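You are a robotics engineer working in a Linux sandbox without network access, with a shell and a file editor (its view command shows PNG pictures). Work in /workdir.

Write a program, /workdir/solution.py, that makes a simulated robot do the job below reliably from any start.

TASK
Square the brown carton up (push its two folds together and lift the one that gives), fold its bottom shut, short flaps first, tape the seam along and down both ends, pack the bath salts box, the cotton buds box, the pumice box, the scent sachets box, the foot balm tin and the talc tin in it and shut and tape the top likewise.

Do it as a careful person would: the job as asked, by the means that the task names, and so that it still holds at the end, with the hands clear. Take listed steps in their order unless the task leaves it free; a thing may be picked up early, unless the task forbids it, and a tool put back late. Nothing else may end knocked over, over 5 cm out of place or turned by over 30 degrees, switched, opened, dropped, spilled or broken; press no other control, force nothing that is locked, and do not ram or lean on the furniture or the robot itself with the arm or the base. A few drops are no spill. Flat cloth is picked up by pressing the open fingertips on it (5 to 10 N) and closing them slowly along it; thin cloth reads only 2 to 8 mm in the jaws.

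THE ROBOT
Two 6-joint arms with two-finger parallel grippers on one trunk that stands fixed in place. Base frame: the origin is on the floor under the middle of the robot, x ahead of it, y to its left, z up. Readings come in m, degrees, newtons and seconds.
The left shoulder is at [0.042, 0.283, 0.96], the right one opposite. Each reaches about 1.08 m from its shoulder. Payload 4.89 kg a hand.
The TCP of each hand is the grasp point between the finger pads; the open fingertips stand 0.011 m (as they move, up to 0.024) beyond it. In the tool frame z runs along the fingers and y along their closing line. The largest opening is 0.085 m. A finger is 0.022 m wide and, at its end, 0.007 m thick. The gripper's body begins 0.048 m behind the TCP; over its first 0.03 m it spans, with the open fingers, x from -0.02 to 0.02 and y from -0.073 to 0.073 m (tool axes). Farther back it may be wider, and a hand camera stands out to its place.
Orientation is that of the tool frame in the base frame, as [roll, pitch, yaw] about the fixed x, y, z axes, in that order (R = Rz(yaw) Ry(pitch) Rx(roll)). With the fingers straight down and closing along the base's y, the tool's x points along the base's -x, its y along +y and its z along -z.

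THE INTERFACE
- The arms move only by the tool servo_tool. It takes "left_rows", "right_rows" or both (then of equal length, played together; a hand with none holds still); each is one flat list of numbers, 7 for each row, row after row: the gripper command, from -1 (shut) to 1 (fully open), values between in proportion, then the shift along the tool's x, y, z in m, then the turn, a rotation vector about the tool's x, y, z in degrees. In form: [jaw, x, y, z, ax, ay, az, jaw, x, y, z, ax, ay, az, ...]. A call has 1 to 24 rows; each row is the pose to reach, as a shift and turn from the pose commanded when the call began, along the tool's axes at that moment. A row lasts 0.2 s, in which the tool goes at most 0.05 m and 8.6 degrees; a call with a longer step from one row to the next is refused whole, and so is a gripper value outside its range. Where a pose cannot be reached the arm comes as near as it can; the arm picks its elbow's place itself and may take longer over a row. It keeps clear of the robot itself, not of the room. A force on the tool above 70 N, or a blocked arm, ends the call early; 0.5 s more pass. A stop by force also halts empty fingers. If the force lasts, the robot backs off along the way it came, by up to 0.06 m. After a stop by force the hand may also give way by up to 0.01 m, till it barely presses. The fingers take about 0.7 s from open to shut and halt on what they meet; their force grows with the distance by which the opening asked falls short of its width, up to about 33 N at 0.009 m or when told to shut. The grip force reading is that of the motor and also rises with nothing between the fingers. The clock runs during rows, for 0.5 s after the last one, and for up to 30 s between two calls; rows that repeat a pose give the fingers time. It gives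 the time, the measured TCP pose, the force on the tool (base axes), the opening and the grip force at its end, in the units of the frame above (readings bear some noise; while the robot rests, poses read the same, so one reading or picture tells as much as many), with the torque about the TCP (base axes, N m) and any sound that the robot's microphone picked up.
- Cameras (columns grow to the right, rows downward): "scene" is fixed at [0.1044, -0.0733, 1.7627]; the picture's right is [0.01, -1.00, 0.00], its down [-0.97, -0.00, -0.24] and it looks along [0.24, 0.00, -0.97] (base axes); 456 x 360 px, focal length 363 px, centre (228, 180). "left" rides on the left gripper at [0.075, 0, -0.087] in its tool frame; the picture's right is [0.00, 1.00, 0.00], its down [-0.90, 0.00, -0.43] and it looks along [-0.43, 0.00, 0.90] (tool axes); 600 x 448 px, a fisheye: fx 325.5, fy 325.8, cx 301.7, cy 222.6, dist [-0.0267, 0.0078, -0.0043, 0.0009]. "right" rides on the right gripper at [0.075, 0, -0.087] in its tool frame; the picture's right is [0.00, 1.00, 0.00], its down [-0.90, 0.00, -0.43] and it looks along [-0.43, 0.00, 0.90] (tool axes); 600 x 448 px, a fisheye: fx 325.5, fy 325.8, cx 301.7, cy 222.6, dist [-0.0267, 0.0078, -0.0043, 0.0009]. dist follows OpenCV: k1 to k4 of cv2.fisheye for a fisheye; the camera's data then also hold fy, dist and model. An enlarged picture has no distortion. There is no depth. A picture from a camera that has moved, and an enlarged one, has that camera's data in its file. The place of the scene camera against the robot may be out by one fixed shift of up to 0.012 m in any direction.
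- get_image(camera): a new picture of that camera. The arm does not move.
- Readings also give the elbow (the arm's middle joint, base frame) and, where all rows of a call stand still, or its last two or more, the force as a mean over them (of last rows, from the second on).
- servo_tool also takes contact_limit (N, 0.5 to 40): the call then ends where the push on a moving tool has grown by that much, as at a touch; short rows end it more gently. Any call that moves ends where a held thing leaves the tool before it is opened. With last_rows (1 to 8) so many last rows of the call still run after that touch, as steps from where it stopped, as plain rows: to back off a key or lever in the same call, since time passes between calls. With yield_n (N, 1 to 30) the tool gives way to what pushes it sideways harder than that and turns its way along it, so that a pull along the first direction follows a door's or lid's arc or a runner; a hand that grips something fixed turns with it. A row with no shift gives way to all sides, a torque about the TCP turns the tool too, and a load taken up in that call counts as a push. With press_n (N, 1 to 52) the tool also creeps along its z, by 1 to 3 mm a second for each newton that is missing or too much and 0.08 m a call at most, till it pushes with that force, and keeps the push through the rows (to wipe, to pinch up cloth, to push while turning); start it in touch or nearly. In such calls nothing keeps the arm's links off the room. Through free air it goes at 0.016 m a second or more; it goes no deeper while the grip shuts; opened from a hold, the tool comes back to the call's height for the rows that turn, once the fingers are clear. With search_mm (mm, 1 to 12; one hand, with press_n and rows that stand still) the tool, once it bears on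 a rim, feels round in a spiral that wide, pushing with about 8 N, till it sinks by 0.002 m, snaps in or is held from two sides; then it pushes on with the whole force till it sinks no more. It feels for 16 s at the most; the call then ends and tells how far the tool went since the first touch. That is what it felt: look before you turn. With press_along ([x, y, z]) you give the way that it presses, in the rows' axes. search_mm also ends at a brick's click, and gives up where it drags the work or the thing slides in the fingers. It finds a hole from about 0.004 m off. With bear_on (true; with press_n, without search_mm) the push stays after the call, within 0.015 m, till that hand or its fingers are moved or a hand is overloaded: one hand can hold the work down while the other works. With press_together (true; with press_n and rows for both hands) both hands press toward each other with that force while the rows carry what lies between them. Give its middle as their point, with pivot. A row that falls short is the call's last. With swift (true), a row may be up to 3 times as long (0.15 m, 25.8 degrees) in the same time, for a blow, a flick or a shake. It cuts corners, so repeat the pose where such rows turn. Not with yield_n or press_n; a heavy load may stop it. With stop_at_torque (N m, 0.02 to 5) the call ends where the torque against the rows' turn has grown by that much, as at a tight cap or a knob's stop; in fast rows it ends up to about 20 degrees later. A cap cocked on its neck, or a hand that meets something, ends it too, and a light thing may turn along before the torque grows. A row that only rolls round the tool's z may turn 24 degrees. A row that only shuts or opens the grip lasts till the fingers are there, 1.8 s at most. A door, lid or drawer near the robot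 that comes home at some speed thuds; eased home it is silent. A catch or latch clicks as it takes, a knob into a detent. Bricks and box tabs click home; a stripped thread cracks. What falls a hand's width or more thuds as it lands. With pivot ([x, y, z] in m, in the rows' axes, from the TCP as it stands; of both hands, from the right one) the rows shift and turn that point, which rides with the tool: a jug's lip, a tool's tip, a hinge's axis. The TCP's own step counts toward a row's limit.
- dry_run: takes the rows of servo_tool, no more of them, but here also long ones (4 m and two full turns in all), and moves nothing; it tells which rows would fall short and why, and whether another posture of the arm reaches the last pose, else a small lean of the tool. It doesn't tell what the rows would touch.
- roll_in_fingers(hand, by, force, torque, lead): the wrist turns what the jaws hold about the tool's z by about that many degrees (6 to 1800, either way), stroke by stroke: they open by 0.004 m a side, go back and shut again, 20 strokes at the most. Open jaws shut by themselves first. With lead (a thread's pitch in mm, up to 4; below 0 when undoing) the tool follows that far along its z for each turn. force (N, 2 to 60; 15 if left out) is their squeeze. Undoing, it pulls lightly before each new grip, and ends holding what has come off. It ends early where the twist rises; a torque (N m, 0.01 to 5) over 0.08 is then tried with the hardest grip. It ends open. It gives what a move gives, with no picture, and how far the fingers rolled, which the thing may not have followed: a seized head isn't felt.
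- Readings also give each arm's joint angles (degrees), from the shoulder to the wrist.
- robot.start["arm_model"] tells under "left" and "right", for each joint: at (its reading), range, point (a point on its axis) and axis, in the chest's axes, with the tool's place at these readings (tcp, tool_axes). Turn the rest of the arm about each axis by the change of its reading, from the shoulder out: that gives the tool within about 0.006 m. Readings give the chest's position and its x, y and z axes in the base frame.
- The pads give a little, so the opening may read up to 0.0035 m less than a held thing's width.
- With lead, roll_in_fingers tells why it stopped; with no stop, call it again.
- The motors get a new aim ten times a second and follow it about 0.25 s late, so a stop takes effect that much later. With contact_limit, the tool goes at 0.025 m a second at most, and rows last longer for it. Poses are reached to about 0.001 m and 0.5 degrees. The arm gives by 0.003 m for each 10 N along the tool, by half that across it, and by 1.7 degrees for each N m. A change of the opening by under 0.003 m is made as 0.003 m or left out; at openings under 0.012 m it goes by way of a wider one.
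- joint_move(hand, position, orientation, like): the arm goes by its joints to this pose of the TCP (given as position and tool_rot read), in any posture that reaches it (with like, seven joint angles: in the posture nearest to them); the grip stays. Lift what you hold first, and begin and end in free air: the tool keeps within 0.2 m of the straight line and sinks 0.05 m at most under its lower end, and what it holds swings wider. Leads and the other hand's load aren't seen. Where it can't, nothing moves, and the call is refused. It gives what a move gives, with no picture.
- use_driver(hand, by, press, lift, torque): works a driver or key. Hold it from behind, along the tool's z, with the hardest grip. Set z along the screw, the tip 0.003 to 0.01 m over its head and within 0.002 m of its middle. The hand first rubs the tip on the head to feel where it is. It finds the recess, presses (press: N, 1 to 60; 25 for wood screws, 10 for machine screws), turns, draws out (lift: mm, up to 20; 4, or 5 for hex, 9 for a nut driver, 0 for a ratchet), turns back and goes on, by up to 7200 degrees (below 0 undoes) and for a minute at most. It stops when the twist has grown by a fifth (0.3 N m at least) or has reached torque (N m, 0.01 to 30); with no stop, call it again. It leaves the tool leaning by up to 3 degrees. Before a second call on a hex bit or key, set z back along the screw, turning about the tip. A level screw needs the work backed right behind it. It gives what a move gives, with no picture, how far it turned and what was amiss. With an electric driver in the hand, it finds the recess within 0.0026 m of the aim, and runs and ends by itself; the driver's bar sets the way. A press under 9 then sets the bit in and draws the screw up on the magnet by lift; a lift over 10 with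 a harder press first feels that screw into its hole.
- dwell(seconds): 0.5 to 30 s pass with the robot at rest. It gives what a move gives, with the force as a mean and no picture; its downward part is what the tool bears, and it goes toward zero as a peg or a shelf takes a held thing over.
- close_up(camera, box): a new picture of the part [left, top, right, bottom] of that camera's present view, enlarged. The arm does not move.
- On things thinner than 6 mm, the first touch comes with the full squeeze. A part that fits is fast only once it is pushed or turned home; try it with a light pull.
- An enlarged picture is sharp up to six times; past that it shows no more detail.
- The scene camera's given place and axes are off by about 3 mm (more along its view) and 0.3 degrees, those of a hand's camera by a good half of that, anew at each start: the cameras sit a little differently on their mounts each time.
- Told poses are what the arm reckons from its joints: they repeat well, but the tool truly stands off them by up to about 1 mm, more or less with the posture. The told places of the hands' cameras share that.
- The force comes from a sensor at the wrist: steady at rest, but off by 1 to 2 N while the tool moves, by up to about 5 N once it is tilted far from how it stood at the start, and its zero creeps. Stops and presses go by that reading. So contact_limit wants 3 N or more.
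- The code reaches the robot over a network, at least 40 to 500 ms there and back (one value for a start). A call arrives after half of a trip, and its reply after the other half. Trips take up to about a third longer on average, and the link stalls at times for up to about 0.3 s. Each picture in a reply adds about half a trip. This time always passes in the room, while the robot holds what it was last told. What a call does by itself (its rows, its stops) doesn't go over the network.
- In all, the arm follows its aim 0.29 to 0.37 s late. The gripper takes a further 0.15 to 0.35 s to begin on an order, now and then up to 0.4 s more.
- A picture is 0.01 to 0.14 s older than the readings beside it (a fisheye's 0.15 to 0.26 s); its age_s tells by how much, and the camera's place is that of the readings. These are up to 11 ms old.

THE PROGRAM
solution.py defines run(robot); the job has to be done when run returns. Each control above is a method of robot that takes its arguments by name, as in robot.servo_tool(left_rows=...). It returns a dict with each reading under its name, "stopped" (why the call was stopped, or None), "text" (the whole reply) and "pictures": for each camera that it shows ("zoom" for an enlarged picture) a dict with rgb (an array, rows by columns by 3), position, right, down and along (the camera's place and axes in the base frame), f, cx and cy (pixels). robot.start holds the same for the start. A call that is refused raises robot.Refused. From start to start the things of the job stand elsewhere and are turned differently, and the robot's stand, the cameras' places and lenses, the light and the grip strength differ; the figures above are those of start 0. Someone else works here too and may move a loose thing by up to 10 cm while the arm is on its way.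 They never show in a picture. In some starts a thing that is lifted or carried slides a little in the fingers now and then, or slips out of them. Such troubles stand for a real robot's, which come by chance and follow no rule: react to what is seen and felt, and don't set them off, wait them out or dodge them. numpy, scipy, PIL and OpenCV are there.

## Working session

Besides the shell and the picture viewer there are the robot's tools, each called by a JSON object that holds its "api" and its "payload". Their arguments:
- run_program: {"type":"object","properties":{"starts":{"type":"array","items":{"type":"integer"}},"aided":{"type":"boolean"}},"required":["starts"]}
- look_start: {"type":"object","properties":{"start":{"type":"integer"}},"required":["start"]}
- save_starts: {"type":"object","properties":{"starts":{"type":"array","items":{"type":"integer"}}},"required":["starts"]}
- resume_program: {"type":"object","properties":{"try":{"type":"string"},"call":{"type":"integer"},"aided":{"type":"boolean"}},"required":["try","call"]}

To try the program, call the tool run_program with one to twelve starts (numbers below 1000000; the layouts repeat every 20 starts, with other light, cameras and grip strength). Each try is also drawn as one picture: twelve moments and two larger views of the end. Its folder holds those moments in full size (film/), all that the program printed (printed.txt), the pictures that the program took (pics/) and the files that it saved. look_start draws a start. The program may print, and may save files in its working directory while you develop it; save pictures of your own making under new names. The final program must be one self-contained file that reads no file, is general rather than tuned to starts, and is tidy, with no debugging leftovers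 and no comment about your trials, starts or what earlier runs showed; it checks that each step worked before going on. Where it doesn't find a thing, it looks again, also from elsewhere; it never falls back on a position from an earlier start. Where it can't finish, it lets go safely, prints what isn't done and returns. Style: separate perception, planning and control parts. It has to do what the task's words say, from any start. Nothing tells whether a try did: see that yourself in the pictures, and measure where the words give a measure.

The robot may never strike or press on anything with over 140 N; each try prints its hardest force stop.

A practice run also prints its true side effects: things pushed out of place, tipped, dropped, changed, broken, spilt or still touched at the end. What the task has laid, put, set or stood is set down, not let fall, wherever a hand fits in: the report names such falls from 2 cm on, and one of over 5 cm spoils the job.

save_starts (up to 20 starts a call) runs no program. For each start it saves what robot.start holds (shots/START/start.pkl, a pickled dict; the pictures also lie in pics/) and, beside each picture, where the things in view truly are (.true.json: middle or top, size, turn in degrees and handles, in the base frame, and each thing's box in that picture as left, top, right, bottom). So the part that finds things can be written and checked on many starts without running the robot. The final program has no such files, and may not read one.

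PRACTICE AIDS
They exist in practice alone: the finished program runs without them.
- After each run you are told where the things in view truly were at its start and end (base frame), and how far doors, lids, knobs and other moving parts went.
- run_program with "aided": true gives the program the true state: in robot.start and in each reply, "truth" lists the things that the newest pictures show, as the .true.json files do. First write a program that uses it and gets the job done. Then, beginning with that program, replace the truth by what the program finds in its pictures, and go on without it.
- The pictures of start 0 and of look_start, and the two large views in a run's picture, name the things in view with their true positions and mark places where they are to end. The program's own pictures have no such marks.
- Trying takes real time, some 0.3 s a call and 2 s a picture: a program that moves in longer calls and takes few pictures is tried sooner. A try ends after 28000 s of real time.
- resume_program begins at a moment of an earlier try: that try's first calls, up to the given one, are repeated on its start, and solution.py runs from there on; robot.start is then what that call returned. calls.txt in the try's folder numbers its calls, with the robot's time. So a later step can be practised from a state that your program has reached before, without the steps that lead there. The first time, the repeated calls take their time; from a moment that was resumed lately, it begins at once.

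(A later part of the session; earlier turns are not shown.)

```bash
cd /workdir; sed -n 1,380p src/s8_job.py
```

```text
# ======================================================================================
# Control: looking
# ======================================================================================

CARTON, TRIES = "carton", 3
MOVED = 0.014   # shift from which a thing counts as moved
WITHIN_REACH = pose((0.6, 0.1, BOARD_Z))        # the middle of the area that both arms can work in


class Scene:
    """What is known of the things, and the looking that keeps it up to date."""

    def __init__(self, rig):
        self.rig, self.board, self.carton = rig, None, None
        self.doubts = []        # the states in which the carton was before moves whose outcome is not yet seen
        self.frames = {}        # of the rigid things that lie on the board
        self.places = {}        # where they lay at first
        self.casts = {}         # of the cameras' colours
        self.camera_error = 0 * Z       # of the scene camera's place

    def boxes(self, *without):
        """What the arms must keep off; till the board is found, that is all the space where the work may lie."""
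        if self.board is None:
            return [Box(pose((0.8, 0, BOARD_Z)), np.array([0.6, 1.0, 0.28]))]
        boxes = [box for name, frame in self.frames.items() if name not in without for box in rigid_boxes(name, frame)]
        if self.carton and CARTON not in without:
            boxes += [carton.box() for carton in (self.carton, *self.doubts)]
        return behind(self.board, self.places.values()) + boxes

    def nearer_hand(self, frame):
        return "left" if (np.linalg.inv(self.board) @ frame)[1, 3] > 0 else "right"

    def expect(self, carton):
        self.carton, self.doubts = carton, self.doubts + [self.carton]

    def view(self, camera):
        """A new picture, balanced once the board is known. A camera's first one gives its cast, on the bare board."""
        view = self.rig.view(camera)
        view.origin -= self.camera_error * (camera == "scene")
        if self.board is not None:
            if camera not in self.casts:
                bare, = self.sifted([view], None)
                bare.balance(self.board, (0, 0), 0.16)
                self.casts[camera] = bare.tint
            view.balance(self.board, self.casts[camera], 0.07)
        return view

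    def look(self, targets, distance, used, facing=None):
        """Pictures of a point for each hand, from directions that are not yet in used."""
        goals = dict.fromkeys(HANDS, PARKED)
        for hand, target in targets.items():
            other = Arm(OTHER[hand], goals[OTHER[hand]][None], MOST_OPEN)
            face = facing[hand] if facing else Z
            joints = self.rig.joints(hand)
            goals[hand], sight = viewpoint(hand, joints, target, face, distance, used, self.boxes(), other)
            used.append(sight)
        self.rig.travel(goals, self.boxes(), dict.fromkeys(targets, MOST_OPEN))
        return [self.view(hand) for hand in targets]

    def survey(self):
        """Find the board and everything on it."""
        self.board, self.frames, self.casts = None, {}, {}
        self.rig.play([{hand: moved(key, max(0.0, 1.12 - key.tool[2, 3]) * Z) for hand, key in self.rig.aim.items()}])
        self.rig.travel(dict.fromkeys(HANDS, PARKED), self.boxes())
        flat, self.board = self.overlook()
        self.frames[FLAT] = flat
        views = self.scan([])
        likely = around(self.board, acrosses=(-0.08, -0.04, 0, 0.04, 0.08))
        self.board = find_rigid(views, BOARD_FACES, DARK, likely).thing
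        for name in RIGID:
            found = search(self.sifted(views, name), self.board, name)
            self.frames[name] = found.thing
            if found.support < SURE:
                self.locate(name)
        self.places = dict(self.frames)
        error = flat[:3, 3] - self.frames[FLAT][:3, 3]
        self.camera_error = error * (np.linalg.norm(error) < 0.025)

    def overlook(self):
        """The rough frames of the flat carton and of the board, as seen from above or else by the hands."""
        halves, used = {hand: apply(WITHIN_REACH, [0.15 * SIDE[hand] * Y])[0] for hand in HANDS}, []
        for attempt in range(TRIES):
            views = self.look(halves, 0.65, used) if attempt else [self.rig.view("scene")]
            flat = search_flat(views, WITHIN_REACH, (0.45, 0.65))
            board = find_board(views, flat.thing)
            if flat.support > SURE and board.support > SURE / 2:
                return flat.thing, board.thing
        raise Setback("the flat carton and its board are not to be seen")

    def scan(self, used):
        """Pictures of both halves of the board."""
        ends = {hand: apply(self.board, [0.27 * SIDE[hand] * Y])[0] for hand in HANDS}
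        return self.look(ends, 0.42, used) + self.look(ends, 0.42, used)

    def inspect(self, name, frame, used):
        """Look closely for a rigid thing at a likely place. Gives the pictures, if it is found."""
        target = frame[:3, 3]
        if name == FLAT:
            views = self.look(dict.fromkeys(HANDS, target), 0.42, used)
        else:
            hand = self.nearer_hand(frame)
            views = self.look({hand: target}, 0.36, used) + self.look({hand: target}, 0.36, used)
        found = self.seek(name, views, True)
        if found.support < SURE:
            return None
        self.frames[name] = giving_fold_ahead(views, found.thing) if name == FLAT else found.thing
        return views

    def locate(self, name):
        """Find a rigid thing where it was last seen, or else anywhere on the board."""
        used = []
        for attempt in range(TRIES):
            likely = self.seek(name, self.scan(used), True).thing if attempt else self.frames[name]
            views = self.inspect(name, likely, used[-2:])
            if views:
                return self.review(views)
        raise Setback(f"the {name} is not to be seen")

    def sifted(self, views, name):
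        """The pictures without the other things, which could hide this one or be taken for it."""
        faces = [apply(frame, block) for other, frame in self.frames.items() if other != name
                 for block in RIGID[other].blocks]
        faces += [self.carton.faces()] if self.carton else []
        return [view.without(np.concatenate(faces)) for view in views] if name != FLAT else views

    def near(self, name, views):
        """A rigid thing, fitted from where it is thought to be."""
        frame = self.frames[name]
        return find_rigid(self.sifted(views, name), rigid_faces(name, frame), RIGID[name].colour, [frame])

    def seek(self, name, views, fallen=False):
        """A rigid thing, there or anywhere else."""
        return best_of(self.near(name, views), search(self.sifted(views, name), self.board, name, fallen))

    def review(self, views):
        """Have a close look at any thing that seems in some pictures to have been moved."""
        for name in [name for name in self.frames if name != FLAT]:
            near = self.near(name, views)
            found = self.seek(name, views) if near.merit < 0 else near
            if found.support > CERTAIN and found.merit > 0.15 and apart(self.frames[name], found.thing)[0] > MOVED:
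                self.inspect(name, found.thing, [])

    def take_stock(self, *without):
        """Look for the carton, and for each thing that is not seen in its place."""
        if self.carton:
            self.locate_carton()
        views = self.scan([])
        for name in [name for name in self.frames if name not in without]:
            if self.near(name, views).support < SURE:
                with suppress(Setback):
                    self.locate(name)

    def confirm(self, name, camera):
        """Check that a thing still lies there; a hand that hovers over it refines its place."""
        found = self.near(name, [self.view(camera)])
        if found.support < SURE or apart(self.frames[name], found.thing)[0] > MOVED:
            return False
        if camera in HANDS:
            self.frames[name] = found.thing
        return True

    def locate_carton(self):
        """Find the opened carton, which is as expected or else still as it was before. Gives the pictures."""
        used = []
        for wide in (False, True, True):
            views = self.look(dict.fromkeys(HANDS, self.carton.frame()[:3, 3]), 0.42 + 0.06 * wide, used)
            found = best_of(*(find_carton(views, carton, wide) for carton in (self.carton, *self.doubts)), lead=0.7)
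            if found.support > SURE:
                self.carton, self.doubts = found.thing, []
                self.review(views)
                return views
        raise Setback("the carton is not to be seen as it should be")

    def confirm_carton(self):
        """Check, with the hands about to touch it, that the carton still stands there and fits nowhere else better."""
        views = [self.view(camera) for camera in ("scene", *HANDS)]
        found = best_of(find_carton(views, self.carton), find_carton(views, self.carton, True), lead=0.5)
        if found.support < SURE / 2 or apart(self.carton.frame(), found.thing.frame())[0] > MOVED:
            raise Setback("the carton has moved")

    def taped(self, views):
        """Whether the tape is seen on the seam and on both ends, in some pictures or in new ones."""
        mouth, used = self.carton.mouth(), []
        ends = {hand: -SIDE[hand] * mouth[:3, 0] for hand in HANDS}
        for _ in range(2):
            views = views + self.look({hand: mouth[:3, 3] + 0.07 * end for hand, end in ends.items()}, 0.34, used, ends)
            if min(tape_seen(views, self.carton)) > 0.9:
                return True
        return False


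# ======================================================================================
# Control: the job
# ======================================================================================

CLASP_FORCE, HOLD_FORCE, START_FORCE, TOP_FORCE, END_FORCE = 15.0, 24.0, 5.5, 6.5, 5.0
DRAG_FORCE = {FLAT: 7.0, GUN: 15.0}
ASIDE = (-0.002, -0.007, 0.003)     # the roller's aim beside the seam, strip by strip, as it tends to run off it
AJAR = 48       # long flaps that were pressed shut and let go
FLAT_SKEW, USUAL_SKEW = 88, 22      # of the flat carton and of the opened one
MOST_SKEW = 34                      # that a clasp takes out
Held = namedtuple("Held", "name hand put_back")


class Job:
    def __init__(self, robot):
        self.rig = Rig(robot)
        self.scene = Scene(self.rig)
        self.gun_grip = self.gauge = self.held = None
        self.homes = {}         # where the gun belongs, till it is seen to be back there
        self.fallen = None      # what has slipped out of the fingers, till it is found and set right
        self.misses = 0         # strips that have failed to cover the seam in hand
        self.packed = []

    def run(self):
        scene = self.scene
        steps = [("find the things", self.survey),
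                 ("square the carton up", self.square),
                 ("turn its bottom up", lambda: self.turn(180, self.closing_steps())),
                 ("fold the bottom's short flaps", self.fold_short_flaps),
                 ("fold the bottom's long flaps", self.fold_long_flaps),
                 ("tape the bottom", self.tape),
                 ("put the tape gun back", lambda: self.set_right(GUN)),
                 ("turn the carton upright", lambda: self.turn(0, [self.packing_step()] + self.closing_steps())),
                 *[("pack the goods", self.pack_one)] * len(GOODS),
                 ("fold the top's short flaps", self.fold_short_flaps),
                 ("fold the top's long flaps", self.fold_long_flaps),
                 ("tape the top", self.tape),
                 ("put the tape gun back", lambda: self.set_right(GUN))]
        for index, (_, step) in enumerate(steps):
            trouble = self.attempt(step)
            if trouble:
                print(f"Stopped: {trouble}. Not done: " + "; ".join(dict(steps[index:])) + ".")
                print("Not packed: " + (", ".join(self.waiting()) or "nothing") + ".")
                break
        self.fallen = None
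        self.attempt(lambda: self.rig.travel(dict.fromkeys(HANDS, PARKED), scene.boxes()))

    def attempt(self, step):
        """Do a step, getting clear and looking anew after each setback. Gives the last trouble, if it failed."""
        trouble = None
        for _ in range(TRIES + 1):
            try:
                self.empty_hands()
                if trouble and self.scene.places:
                    self.scene.take_stock(self.fallen)
                if self.fallen:
                    self.set_right(self.fallen)
                return step()
            except (Setback, ValueError, self.rig.robot.Refused) as setback:
                trouble = str(setback)
                self.get_clear()
        return trouble

    def get_clear(self):
        """Take the hands off the work: first the one that holds something, while the other may keep the carton down."""
        rig = self.rig
        rig.settle(*HANDS)
        for hand in sorted(HANDS, key=lambda hand: rig.loads[hand] is None) * 3:
            balls = rig.arm(hand).balls[:, FROM_ELBOW]
            if min(box_gap(balls, self.scene.boxes()), level_room(balls)) < ENOUGH:
                shift = 0.08 * Z if rig.loads[hand] is not None else 0.05 * (Z - rig.tool(hand)[:3, 2])
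                with suppress(Setback, rig.robot.Refused):
                    rig.back_off(hand, shift * rig.free_share(hand, shift))

    def empty_hands(self):
        """Put back what a hand holds; if it has slipped out, expect it under the hand."""
        held = self.held
        if held and self.rig.holds(held.hand):
            held.put_back()
        elif held:
            self.fallen = held.name
            self.scene.frames[held.name] = pose((*self.rig.tool(held.hand)[:2, 3], BOARD_Z)) @ RIGID[held.name].rests[0]
            self.let_go(MOST_OPEN)

    def set_right(self, name):
        """Find a thing and bring it to lie as it should, the gun where it was taken from."""
        scene, self.fallen = self.scene, name
        for _ in range(2 * TRIES):
            scene.locate(name)
            frame = scene.frames[name]
            if upright(frame) and np.less(apart(self.homes.get(name, frame), frame), (0.03, 18)).all():
                self.fallen = None
                self.homes.pop(name, None)
                return
            if name == GUN and self.make_gun_room():
                self.take_gun()
                self.empty_hands()
            elif upright(frame):
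                options = gun_options(self.gun_grip, frame)[:4]
                self.drag(GUN, plan_slide(frame, np.concatenate(GUN_BLOCKS), options, scene.board, scene.boxes(GUN)))
            else:
                self.tip_over(name, frame)
        raise Setback(f"the {name} does not come to lie as it should")

    def tip_over(self, name, frame):
        """Bring a thing that stands on edge back onto its underside."""
        rig, scene, hand = self.rig, self.scene, self.scene.nearer_hand(frame)
        landed = apply(tipping(name, frame, 90) @ frame, np.concatenate(RIGID[name].blocks))
        shift = plan_slide(pose(), landed, tipping_options(name, frame, hand), scene.board, scene.boxes(name))
        option = self.pick_option(pose(), tipping_options(name, frame, hand, shift), name)
        _, beside, pinch, tip, let_go, leave = self.approach(option, pose())
        if rig.play(beside, step=0.01, touch=6) or rig.play(pinch, rest=4) or rig.play(tip, step=0.01, touch=20):
            raise Setback(f"something is in the way at the {name}")
        rig.play(let_go, rest=3)
        rig.play(leave, step=0.01)

    # ---- Common moves

    def pick_option(self, frame, options, *handled, own=None):
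        """The best option, given that the hands may come near the things that are handled."""
        option, room = choose(frame, options, self.scene.boxes(*handled), own)
        if room <= 0:
            raise Setback("the arms have no room")
        return option

    def approach(self, option, frame):
        """Travel to an option's first row, with an idle hand out of the way. Gives its phases in the base frame."""
        openings = {hand: key.opening for hand, key in option.phases[0][0].items()}
        goals = {**dict.fromkeys(HANDS, PARKED), **first_joints(option, frame)}
        self.rig.travel(goals, self.scene.boxes(), openings, self.scene.board)
        return [within(frame, phase) for phase in option.phases]

    def come_beside(self, rows):
        if self.rig.play(rows, step=0.005, rest=2, touch=8):
            raise Setback("something is in the way beside the carton")
        self.scene.confirm_carton()

    def forces(self):
        return {hand: self.rig.force(hand) for hand in HANDS}

    def squeeze(self, free):
        """How hard the hands push toward each other, given what they read in free air."""
        inward = unit(self.rig.tool("right")[:3, 3] - self.rig.tool("left")[:3, 3])
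        return np.mean([SIDE[hand] * (free[hand] - self.rig.force(hand)) @ inward for hand in HANDS])

    def take_up(self, name, hand, load, put_back):
        del self.scene.frames[name]
        self.held = Held(name, hand, put_back)
        self.rig.loads[hand], self.rig.on_edge = load, name == GUN

    def let_go(self, opening):
        hand, self.held = self.held.hand, None
        self.rig.loads[hand], self.rig.on_edge = None, False
        self.rig.grip(hand, opening)

    def put_down(self, opening, rise):
        """Lower what is held till it is felt to stand, let go and rise."""
        rig, hand = self.rig, self.held.hand
        rig.play([{hand: moved(rig.aim[hand], -2 * HOVER * Z)}], step=0.002, touch=3.5)
        self.let_go(opening)
        rig.play([{hand: moved(rig.aim[hand], rise * Z)}], step=0.02)

    # ---- What the coming steps need

    def deepest_fold(self):
        """How far the short flaps can be bent in, so that they spring back no more than need be."""
        return 112 if self.packed else 142

    def closing_steps(self):
        boxes = self.scene.boxes(CARTON, *(GOODS if self.scene.carton.bottom[1] else ()))
        return [Step(MOUTH, [[short_flaps_option(0, self.deepest_fold())]], boxes),
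                Step(MOUTH, [LONG_FLAPS_OPTIONS], boxes),
                Step(MOUTH @ STROKE, taping_parts(self.gun_grip), boxes, self.gun_step().spaces)]

    def gun_places(self):
        return [self.scene.frames[GUN], *self.homes.values()]

    def gun_step(self):
        spaces = [box for place in self.gun_places() for box in gun_hand_spaces(place) + rigid_boxes(GUN, place)]
        return Step(pose(), [], [], spaces)

    def waiting(self):
        return [name for name in GOODS if name not in self.packed]

    def packing_step(self):
        waiting = self.waiting()
        elbow_room = [Box(box.frame, box.half + (0.08, 0.08, 0))
                      for name in waiting for box in rigid_boxes(name, self.scene.frames[name])]
        parts = [place_options(name, "right", self.packed + waiting[:index]) for index, name in enumerate(waiting)]
```

```bash
cd /workdir; sed -n 380,729p src/s8_job.py
```

```text
        parts = [place_options(name, "right", self.packed + waiting[:index]) for index, name in enumerate(waiting)]
        return Step(pose(), parts, self.scene.boxes(CARTON), elbow_room)

    def turning_step(self, carton, sense):
        end = carton._replace(roll=carton.roll + sense)
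        parts = [[carry_option(carton, end, {hand: style}) for style in clasp_styles(carton, sense, hand)]
                 for hand in HANDS]
        return Step(np.linalg.inv(carton.frame()), parts, self.scene.boxes(CARTON))

    def make_way(self, steps):
        """Shift the carton if the first of the coming steps lacks room where it stands."""
        carton, scene = self.scene.carton, self.scene
        room = step_room([carton], steps[0])[0]
        if room < ENOUGH:
            least = max(0.0, room + 0.003)
            _, place, styles = plan_carry(carton, carton, steps, scene.board, scene.boxes(CARTON), least)
            if place:
                self.carry(place, styles)

    # ---- The steps

    def survey(self):
        self.scene.survey()
        self.fit_gun_grip(FLAT)

    def square(self):
        """Slide the flat carton to where both hands fit beside it, and open it."""
        scene = self.scene
        if scene.carton:
            return
        for attempt in range(TRIES + 1):
            scene.locate(FLAT)
            flat = scene.frames[FLAT]
            option = squaring_option(self.fold_hands(flat))
            shift = plan_slide(flat, FLAT_FACES, [option], scene.board, scene.boxes(FLAT))
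            roomy = choose(flat, [option], scene.boxes(FLAT))[1] >= ENOUGH
            if roomy or attempt == TRIES or np.abs(shift).max() < 0.005:
                break
            self.drag(FLAT, shift)
        _, beside, *phases = self.approach(self.pick_option(flat, [option], FLAT), flat)
        if self.rig.play(beside, step=0.005, rest=2, touch=6) or not scene.confirm(FLAT, "scene"):
            raise Setback("the flat carton has moved")
        self.bend_up(flat, *phases)

    def square_again(self):
        """Bend up a carton that lies far out of square, or first make room for that."""
        rig, scene = self.rig, self.scene
        flat, opened = scene.carton.flat(), 90 - scene.carton.skew
        option = squaring_option(self.fold_hands(flat), opened)
        if choose(flat, [option], scene.boxes(CARTON))[1] > 0:
            _, beside, *phases = self.approach(option, flat)
            self.come_beside(beside)
            return self.bend_up(flat, *phases)
        option = self.pick_option(flat, [shoving_option(self.fold_hands(flat)[0], opened)], CARTON)
        _, beside, push, leave = self.approach(option, flat)
        self.come_beside(beside)
        rig.play(push, step=0.006, touch=8)
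        rig.play(leave)
        scene.locate_carton()

    def fold_hands(self, flat):
        """The hand at the fold that gives, and the other."""
        return HANDS if (np.linalg.inv(self.scene.board) @ flat)[1, 0] > 0 else HANDS[::-1]

    def bend_up(self, flat, push, lift, lower, leave):
        """Push the folds together and lift the one that gives."""
        rig, scene, free = self.rig, self.scene, self.forces()
        rig.play(push, step=0.005, rest=2)
        if not scene.carton and self.squeeze(free) < 3:
            raise Setback("the folds are not between the hands")
        roll = -90 * int(SIDE[self.fold_hands(flat)[0]])
        scene.frames.pop(FLAT, None)
        scene.carton = scene.carton or Carton.lying(flat, roll, FLAT_SKEW)
        scene.expect(Carton.lying(flat, roll, USUAL_SKEW))
        rig.play(lift + lower)
        rig.play(leave, step=0.012)
        scene.locate_carton()

    def drag(self, name, shift):
        """Press on a thing and slide it over the board."""
        rig, frame = self.rig, self.scene.frames[name]
        option = self.pick_option(frame, drag_options(name, shift), name)
        _, [touch], _, _ = self.approach(option, frame)
        hand, = option.bends
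        free = rig.force(hand)
        rig.play([raised(touch, 0.008)], step=0.015)
        if not rig.play([raised(touch, -0.008)], step=0.002, touch=4):
            raise Setback(f"the {name} is not felt")
        rig.bear(hand, DRAG_FORCE[name] + free[2])
        rig.play([{hand: moved(rig.aim[hand], frame[:3, :3] @ shift)}], step=0.006, rest=1)
        self.scene.frames[name] = frame @ pose(shift)
        rig.back_off(hand, 0.04 * Z)

    def turn(self, roll, steps):
        """Roll the carton about its seam, a quarter at a time, toward a place that suits the coming steps."""
        scene = self.scene
        for _ in range(5):
            carton = scene.carton
            missing = (roll - carton.roll) % 360
            if not missing:
                return
            if carton.skew > MOST_SKEW:
                self.square_again()
                continue
            senses, plans = {90: (90,), 180: (90, -90), 270: (-90,)}[missing], []
            for sense in senses:
                end = carton._replace(roll=carton.roll + sense)
                coming = [self.turning_step(end, sense)] if missing == 180 else steps
                plans.append(plan_carry(carton, end, coming, scene.board, scene.boxes(CARTON)))
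            _, place, styles = max(plans, key=lambda plan: plan[0])
            if place:
                self.carry(place, styles)
            else:
                self.make_way([self.turning_step(carton, senses[0])])
        raise Setback("there is no room to turn the carton, or it does not stay turned")

    def carry(self, end, styles):
        """Clasp the carton by its end walls and set it down as end stands."""
        rig, scene, start = self.rig, self.scene, self.scene.carton
        count = int(max(abs(end.roll - start.roll) / 5, *np.divide(apart(start.frame(), end.frame()), (0.012, 4)))) + 1
        self.come_beside(self.approach(carry_option(start, end, styles), pose())[1])
        free, squeeze = self.forces(), 0.002
        for _ in range(7):
            _, _, hold, carry, lower, let_go, leave = carry_option(start, end, styles, squeeze, count).phases
            rig.play(hold, step=0.005, rest=2)
            missing = CLASP_FORCE - self.squeeze(free)
            if abs(missing) < 3:
                break
            squeeze += 0.0002 * missing
        else:
            raise Setback("the carton is not between the hands")
        scene.expect(end)
        rig.play(carry)
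        rig.play(lower, step=0.002)
        rig.play(let_go, step=0.006)
        rig.play(leave)
        scene.locate_carton()

    def fold_short_flaps(self):
        rig, scene = self.rig, self.scene
        self.make_way(self.closing_steps())
        carton, deepest = scene.carton, self.deepest_fold()
        option = short_flaps_option(-carton.skew if carton.roll % 360 else carton.skew, deepest)
        _, beside, fold, leave = self.approach(self.pick_option(carton.mouth(), [option], CARTON), carton.mouth())
        self.come_beside(beside)
        if rig.play(fold, touch=30):
            raise Setback("the short flaps jam")
        scene.expect(carton.folded(deepest * SPRING_BACK, 0)._replace(skew=0))
        rig.play(leave)
        scene.locate_carton()
        if not scene.carton.upper()[0]:
            raise Setback("the short flaps stand up again")

    def fold_long_flaps(self):
        rig, scene = self.rig, self.scene
        self.make_way(self.closing_steps()[1:])
        carton = scene.carton
        option = self.pick_option(carton.mouth(), LONG_FLAPS_OPTIONS, CARTON, own=solid(MOUTH))
        _, keep, pinch, fold, cross, push, let_go, press, _ = self.approach(option, carton.mouth())
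        scene.confirm_carton()
        if rig.play(keep, step=0.012, touch=35):
            raise Setback("the short flaps do not go down")
        rig.play(pinch, rest=4)
        jammed = rig.play(fold, step=0.01, touch=30) or rig.play(cross, step=0.02, rest=2)
        keeper, = press[0]
        free = rig.force(keeper)
        if (jammed or rig.play(push, step=0.01, touch=30) or rig.play(let_go, step=0.02)
                or rig.play(press, step=0.01, touch=35)):
            raise Setback("the long flaps jam")
        rig.bear(keeper, HOLD_FORCE + free[2])
        scene.expect(carton.folded(85, AJAR))
        rig.back_off(keeper, 0.08 * Z)
        scene.locate_carton()
        if not scene.carton.upper()[1]:
            raise Setback("the long flaps stand up again")

    def tape(self):
        """Lay a strip over the upper seam and see that it covers it; if not, the step's next try lays another."""
        scene = self.scene
        if scene.carton.upper()[1] < 90:
            self.set_right(GUN)
            self.fit_gun_grip(CARTON)
            self.make_way(self.closing_steps()[2:])
            frame = scene.carton.mouth() @ STROKE
            _, holders, braces = taping_parts(self.gun_grip)
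            holder, brace = (self.pick_option(frame, options, CARTON, GUN, own=solid(MOUTH))
                             for options in (holders, braces))
            self.take_gun()
            self.lay_strip(frame, holder, brace)
            self.empty_hands()
        views = scene.locate_carton()
        if scene.carton.upper()[1] < 90 or not scene.taped(views):
            scene.carton, self.misses = scene.carton.folded(85, AJAR), self.misses + 1
            raise Setback("the tape does not cover the seam and both ends")
        self.misses = 0

    def fit_gun_grip(self, *without):
        self.gun_grip, room = plan_gun_grip(self.gun_places(), self.scene.boxes(GUN, *without))
        return room

    def make_gun_room(self):
        """Shift the carton if it is in the way; tells whether the hand can now take the gun."""
        self.make_way([self.gun_step()])
        return self.fit_gun_grip() > 0

    def take_gun(self):
        """Take the gun by its handle and note how it sits in the fingers."""
        rig, scene = self.rig, self.scene
        option = self.pick_option(scene.frames[GUN], gun_options(self.gun_grip, scene.frames[GUN]), GUN)
        self.approach(option, scene.frames[GUN])
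        if not scene.confirm(GUN, "left"):
            raise Setback("the gun has moved")
        place = scene.frames[GUN]
        _, at, tip, lifted = (within(place, phase) for phase in option.phases)
        rig.play([{"left": moved(at[0]["left"], 0.03 * place[:3, 2])}], step=0.02)
        if rig.play(at, step=0.005, touch=8):
            raise Setback("something is in the way at the gun's handle")
        rig.grip("left", 0.0)
        view = View(rig.picture("left"))
        self.gauge = Gauge(view, rig.tool("left") @ self.gun_grip)
        if abs(rig.opening("left") - HANDLE_WIDTH) > 0.003 or self.gauge.slide(view)[0, 3] > MOVED:
            rig.grip("left", 0.055)
            raise Setback("the handle is not well in the fingers")
        home = self.homes.setdefault(GUN, place)
        self.take_up(GUN, "left", option.load, lambda: self.put_gun_down(filter(upright, (home, place))))
        rig.play(tip)
        rig.play(lifted, step=0.015)

    def gun_as_held(self):
        """The gun's frame in the hand, with any slide since it was taken."""
        return self.gun_grip @ self.gauge.slide(View(self.rig.picture("left")))

    def put_gun_down(self, places):
        """Lay the gun at the first of some places that the arm has room for."""
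        rig, scene = self.rig, self.scene
        ways = [(place, *choose(place, gun_options(grip, place), scene.boxes()))
                for grip, place in product((self.gun_as_held(), self.gun_grip), places)]
        place, option, _ = max(ways, key=lambda way: min(way[2], 0.001))
        _, _, tip, lifted = option.phases
        tip = within(place, [raised(row, 0.003) for row in tip[::-1]])
        self.approach(option._replace(phases=[lifted]), place)
        rig.play(tip[:1], step=0.015)
        rig.play(tip)
        self.put_down(0.055, 0.07)
        scene.frames[GUN] = place

    def hold_down(self, frame, key):
        """Bring the right hand down on the flaps and leave it pressing."""
        free = self.rig.force("right")
        if self.rig.play(within(frame, [{"right": key}]), step=0.012, touch=35):
            raise Setback("the flaps do not go down")
        self.rig.bear("right", HOLD_FORCE + free[2])

    def lay_strip(self, frame, holder, brace):
        """One strip, from low on the first end wall over the seam and down the other end wall."""
        rig, scene = self.rig, self.scene
        self.approach(holder, frame)
        roller = Roller(rig, frame @ pose(ASIDE[self.misses % len(ASIDE)] * Y), self.gun_as_held())
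        if np.greater(apart(self.gun_grip, roller.in_hand), (0.02, 9)).any():
            raise Setback("the gun has slid too far in the fingers")
        scene.confirm_carton()
        self.hold_down(frame, holder.style)
        roller.land(FIRST_WALL[0], START_FORCE * X)
        roller.press(FIRST_WALL, START_FORCE * X)
        roller.go(FIRST_CORNER)
        roller.land(EARLY_SEAM[0], -TOP_FORCE * Z)
        roller.press(EARLY_SEAM, -TOP_FORCE * Z)
        rig.back_off("right", 0.06 * Z)
        ready, shut = moved(brace.style, 0.05 * Z), scene.carton.folded(90, 90)
        rig.travel({"right": inverse("right", frame @ ready.tool, brace.bends["right"])},
                   scene.boxes(CARTON) + [shut.box()], {"right": ready.opening})
        self.hold_down(frame, brace.style)
        roller.press(LATE_SEAM[:-1], -TOP_FORCE * Z)
        roller.refit()
        roller.press(LATE_SEAM[-1:], -TOP_FORCE * Z)
        roller.offset = roller.offset * X
        roller.go(SECOND_CORNER)
        roller.land(SECOND_WALL[0], -END_FORCE * X)
        roller.press(SECOND_WALL, -END_FORCE * X)
        roller.go(TEARING, touch=None)
        scene.expect(shut)
        rig.back_off("right", 0.05 * Z)

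    def packing_plan(self, name):
        scene = self.scene
        return plan_packing(name, scene.frames[name], scene.carton, self.packed, scene.boxes(CARTON, name))

    def pack_one(self):
        """Pack the next good that the fingers have room to take."""
        rig, scene = self.rig, self.scene
        self.make_way([self.packing_step()])
        name = max(self.waiting(),
                   key=lambda name: (min(self.packing_plan(name)[2], 0.004), abs(slot(name, self.packed).side)))
        place, between = self.take_good(name), not slot(name, self.packed).side
        hand, = place.bends
        phases = self.approach(place, scene.carton.frame())
        ready, low, over, _ = (moved(row[hand], opening=rig.aim[hand].opening) for [row] in phases)
        scene.confirm_carton()
        for shift in np.outer((0, 0.006, -0.006), scene.carton.frame()[:3, 0]):
            rig.play([{hand: moved(ready, shift + (rig.aim[hand].tool - ready.tool)[2, 3] * Z)}], step=0.005)
            rig.play([{hand: moved(low, shift)}], step=0.005, touch=5)
            short = (rig.aim[hand].tool - low.tool)[2, 3]
            if short < 0.005:
                break
            rig.back_off(hand, HOVER * Z)
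        else:
            raise Setback(f"the {name} does not go down into the carton")
        rig.play([{hand: moved(over, shift * between + 3 * short * Z)}], step=0.003, touch=5)
        if not rig.holds(hand):
            raise Setback(f"the {name} has slipped out of the fingers")
        self.put_down(GOODS[name].size[1] + 0.008, (ready.tool - low.tool)[2, 3])
        self.packed.append(name)

    def take_good(self, name):
        """Pick a good up; gives the option for placing it."""
        rig, scene, (_, width, height) = self.rig, self.scene, GOODS[name].size
        for _ in range(TRIES):
            pick, place, room = self.packing_plan(name)
            if room <= 0:
                raise Setback(f"there is no room to take the {name}")
            hand, = pick.bends
            self.approach(pick, scene.frames[name])
            if scene.confirm(name, hand):
                break
            self.set_right(name)
        else:
            raise Setback(f"the {name} does not stay in its place")
        home = scene.frames[name]
        ready, [at], _ = (within(home, phase) for phase in pick.phases)
        rig.play(ready + [raised(at, height)], step=0.02)
        if rig.play([at], step=0.005, touch=6):
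            raise Setback(f"something is in the way at the {name}")
        rig.grip(hand, width - 0.004)
        if not rig.holds(hand):
            rig.grip(hand, at[hand].opening)
            raise Setback(f"the {name} is not in the fingers")

        def put_back():
            self.approach(pick, home)
            rig.play([{hand: moved(at[hand], HOVER * Z, rig.aim[hand].opening)}], step=0.005, touch=5)
            self.put_down(at[hand].opening, 0.07)
            scene.frames[name] = home

        self.take_up(name, hand, carried(np.linalg.inv(pick.style.tool), good_balls(name)), put_back)
        rig.play([{hand: moved(rig.aim[hand], 0.07 * Z)}], step=0.015)
        return place


def run(robot):
    Job(robot).run()
```

```bash
cd /workdir; cat src/s1_geom.py src/s2_things.py
```

```text
"""Square up a flat carton, shut and tape its bottom, pack six goods, shut and tape its top.

Parts: geometry, the things, perception, planning (arm model, hand poses, choices) and control.
Lengths are in metres, angles in degrees, forces in newtons. A pose is a 4 x 4 matrix.
"""
import re
from collections import namedtuple
from contextlib import suppress
from copy import copy
from functools import lru_cache
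from itertools import groupby, product

import cv2
import numpy as np
from scipy.spatial.transform import Rotation

# ======================================================================================
# Geometry
# ======================================================================================

X, Y, Z = np.eye(3)
HANDS = ("left", "right")
OTHER = dict(zip(HANDS, HANDS[::-1]))


def unit(v):
    return v / np.linalg.norm(v, axis=-1, keepdims=True)


def sin(degrees):
    return np.sin(np.radians(degrees))


def cos(degrees):
    return np.cos(np.radians(degrees))


def pose(position=(0, 0, 0), axes=np.eye(3)):
    result = np.zeros(np.shape(axes)[:-2] + (4, 4))
    result[..., :3, :3], result[..., :3, 3], result[..., 3, 3] = axes, position, 1
    return result


def turned(axis, degrees):
    return pose(axes=Rotation.from_rotvec(np.radians(degrees) * axis).as_matrix())


def placed(x, y, z, yaw):
    return pose((x, y, z)) @ turned(Z, yaw)


def yaw_of(frame):
    return np.degrees(np.arctan2(frame[1, 0], frame[0, 0]))


def apply(frame, points):
    return np.asarray(points) @ np.swapaxes(frame[..., :3, :3], -1, -2) + frame[..., None, :3, 3]


def difference(start, end):
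    """Shift and rotation vector that lead from one pose to another, in the axes of the first."""
    step = np.linalg.inv(start) @ end
    return step[..., :3, 3], Rotation.from_matrix(step[..., :3, :3]).as_rotvec(degrees=True)


def blend(start, end, share):
    shift, spin = difference(start, end)
    return start @ pose(shift * share, Rotation.from_rotvec(spin * share, degrees=True).as_matrix())


def apart(first, second):
    """Distance and angle between two poses."""
    return tuple(np.linalg.norm(part, axis=-1) for part in difference(first, second))


def outline(faces, count=10):
    """Points along the edges of some four-sided faces."""
    shares = np.linspace(0.02, 0.98, count)[:, None]
    return faces[:, :, None] * (1 - shares) + np.roll(faces, -1, 1)[:, :, None] * shares


def surface(faces):
    """Points all over some faces, as balls of no size."""
    edges = outline(faces, 7)
    points = np.linspace(edges[:, 0], edges[:, 2, ::-1], 5).reshape(-1, 3)
    return np.insert(points, 3, 0, -1)


def stages(*marks):
    """Rows that run evenly through marks, each given as (number of rows to get there, values...)."""
    rows = [np.array(marks[0][1:], float)]
    for count, *values in marks[1:]:
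        rows += list(np.linspace(rows[-1], values, count + 1)[1:])
    return rows


# ======================================================================================
# The things
# ======================================================================================

Box = namedtuple("Box", "frame half")
# A colour's depth is the saturation that counts in full.
Colour = namedtuple("Colour", "hue depth glossy strict", defaults=(True, 1.5))
BROWN, RED, DARK = Colour(36, 0.19, False, 1.0), Colour(0, 0.3, False, 2.0), Colour(None, 0, False)

# The packing board. Its frame has x away from the robot.
TABLE_Z, BOARD_Z = 0.740, 0.748
BOARD_HALF = np.array([0.17, 0.43])

# The carton, measured between its creases. Flat, its frame has the fold that gives at +x.
HALF_LENGTH, HALF_WIDTH, HALF_HEIGHT = 0.11, 0.075, 0.051
FLAP, CARD = 0.076, 0.003
SHORT_DROP = 0.004      # the short flaps hinge this much nearer to the middle than the long ones
SPRING_BACK = 0.57      # a crease keeps this share of its greatest bend
FLAT_HALF = np.array([HALF_LENGTH + HALF_WIDTH, HALF_HEIGHT + FLAP])

# The tape gun lies on its side. Its frame has x from the handle to the head and z up.
GUN_LEVEL = 0.029       # of that frame over the board
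GUN_GRIP = np.array([-0.042, -0.0165, 0.0])
GUN_ROLL = np.array([0.036, 0.011, 0.0])
GUN_HUB = GUN_ROLL + 0.026 * Z                 # the red top of the roll
GUN_RIM = np.array([0.036, 0.0645, -0.025])     # the roll's lower edge, on the side away from the roller
GUN_ROLLER, ROLLER_RADIUS = np.array([0.1412, -0.0497, 0.0]), 0.012
HANDLE, HANDLE_HALF = np.array([-0.0895, GUN_GRIP[1], 0.0]), np.array([0.063, 0.0105, 0.017])
HANDLE_WIDTH = 0.022    # as the jaws read it

# The goods, in the order of packing. Their frames lie in the middle of their bases, with x along
# their lengths. A hand fits into the carton only along its centre line, so they go there in three stacks.
Good = namedtuple("Good", "size round colour stack")
GOODS = {
    "bath salts box": Good(np.array([0.078, 0.050, 0.036]), False, Colour(277, 0.11), 0),
    "cotton buds box": Good(np.array([0.072, 0.046, 0.032]), False, Colour(176, 0.14), 1),
    "pumice box": Good(np.array([0.070, 0.044, 0.028]), False, Colour(33, 0.22), 0),
    "scent sachets box": Good(np.array([0.064, 0.048, 0.030]), False, Colour(352, 0.09), 1),
    "foot balm tin": Good(np.array([0.050, 0.050, 0.030]), True, Colour(118, 0.15), 2),
    "talc tin": Good(np.array([0.044, 0.044, 0.038]), True, Colour(213, 0.15), 2),
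}
LID = 0.009     # of a tin, only this much is coloured


class Carton(namedtuple("Carton", "x y yaw skew roll top bottom")):
    """The opened carton: its place, how far it is out of square, and how it is rolled about the seam.

    roll is 0 when upright; top and bottom tell how far the short and the long flaps are folded in.
    """

    def height(self):
        """Height of its middle over the board."""
        if self.roll % 180:
            return CARD + HALF_WIDTH * cos(self.skew)
        under = self.top if self.roll % 360 else self.bottom
        return HALF_HEIGHT + max(CARD, FLAP * cos(under[1]) - 0.001)

    def frame(self):
        """An upright frame at its middle, with x along the seam toward the right hand's end."""
        return placed(self.x, self.y, BOARD_Z + self.height(), self.yaw)

    def mouth(self):
        """The same frame, raised to the creases of the upper long flaps."""
        return self.frame() @ pose(HALF_HEIGHT * Z)

    @classmethod
    def lying(cls, flat, roll, skew):
        """The carton on its side, opened from the frame in which it lay flat."""
        x, y, _ = apply(flat, [HALF_WIDTH * (1 - sin(skew)) * X])[0]
        return cls(x, y, yaw_of(flat) + 90 - roll, skew, roll, (0, 0), (0, 0))

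    def flat(self):
        """The frame in which it would lie if it were pressed flat again."""
        return placed(self.x, self.y, BOARD_Z, self.yaw - 90 + self.roll) @ pose(HALF_WIDTH * (sin(self.skew) - 1) * X)

    def upper(self):
        return self.bottom if self.roll % 360 else self.top

    def folded(self, short, long):
        return self._replace(**{"bottom" if self.roll % 360 else "top": (short, long)})

    def faces(self):
        across = turned(Z, self.skew)[:3, 1]
        ends, sides = (HALF_LENGTH + 0.002) * X, (HALF_WIDTH + 0.002) * across
        faces = []
        for kind, middle, half, out in ((0, ends, sides, np.cross(across, Z)), (1, sides, ends, Y)):
            height = HALF_HEIGHT + 0.002 - (0 if kind else SHORT_DROP)
            for side in (1, -1):
                creases = [(side * middle + up * height, up, flaps[kind])
                           for up, flaps in ((-Z, self.bottom), (Z, self.top))]
                bottom, top = ((crease, crease + FLAP * (up * cos(angle) - side * out * sin(angle)))
                               for crease, up, angle in creases)
                faces += [(a - half, a + half, b + half, b - half) for a, b in (bottom, top, (bottom[0], top[0]))]
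        return apply(self.frame() @ turned(X, self.roll), faces)

    def box(self):
        return bounds(self.frame(), self.faces())


def bounds(frame, faces):
    """The least box along the axes of a frame that holds some faces."""
    points = apply(np.linalg.inv(frame), faces.reshape(-1, 3))
    return Box(frame @ pose((points.max(0) + points.min(0)) / 2), np.ptp(points, axis=0) / 2)


def prism(middle, half, height, sides=4):
    """The faces of an upright block, or with more sides of a drum, that stands on middle."""
    angles = (np.arange(sides) + 0.5) * 360 / sides
    ring = np.column_stack([cos(angles) * half[0], sin(angles) * half[1], 0 * angles]) / cos(180 / sides)
    following, up = np.roll(ring, 1, 0), height * Z
    return middle + np.concatenate([np.stack([ring, following, following + up, ring + up], 1),
                                    np.stack([ring, following, 0 * ring, 0 * ring], 1) + up])


# The rigid things: the faces by which each is seen, their colour, blocks that hold all of it, and the
# poses over the board in which it can come to rest, the proper one first.
Rigid = namedtuple("Rigid", "faces colour blocks rests")
FLAT, GUN = "flat carton", "tape gun"
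BOARD_FACES = prism(0 * Z, BOARD_HALF, 0.0)
FLAT_FACES = prism(0 * Z, FLAT_HALF, 3 * CARD)
HANDLE_FACES = prism(HANDLE - HANDLE_HALF[2] * Z, HANDLE_HALF, 2 * HANDLE_HALF[2])
GUN_RED_FACES = np.concatenate([HANDLE_FACES, prism(GUN_HUB, (0.037, 0.037), 0.0, 14)])
GUN_BLOCKS = [prism(np.array([x, y, -GUN_LEVEL]), half, 2 * GUN_LEVEL) for x, y, *half in
              ((-0.088, -0.0165, 0.066, 0.013), (0.033, 0.011, 0.057, 0.054), (0.122, -0.026, 0.032, 0.037))]
# It rests on its side, or on the roll with the handle up or down.
GUN_RESTS = [pose(height * Z) @ turned(Y, pitch) @ turned(X, roll) for height, pitch, roll in
             ((GUN_LEVEL, 0, 0), (0.087, 48.6, -90), (0.0485, -20.5, -90), (0.044, -25, -90))]


def rigid_good(good):
    def faces(depth):
        return prism((good.size[2] - depth) * Z, good.size / 2, depth, 14 if good.round else 4)

    rests = [pose(), pose(good.size[1] / 2 * Z) @ turned(X, 90), pose(good.size[0] / 2 * Z) @ turned(Y, 90)]
    return Rigid(faces(LID if good.round else good.size[2]), good.colour, [faces(good.size[2])], rests[:3 - good.round])


RIGID = {FLAT: Rigid(FLAT_FACES, BROWN, [FLAT_FACES], [pose()]), GUN: Rigid(GUN_RED_FACES, RED, GUN_BLOCKS, GUN_RESTS),
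         **{name: rigid_good(good) for name, good in GOODS.items()}}


def upright(frame):
    return frame[2, 2] > 0.9


def rigid_faces(name, frame):
    """Of a gun that stands on edge, only the handle shows from all sides."""
    return HANDLE_FACES if name == GUN and not upright(frame) else RIGID[name].faces


def rigid_boxes(name, frame):
    return [bounds(frame, apply(frame, block)) for block in RIGID[name].blocks]
```

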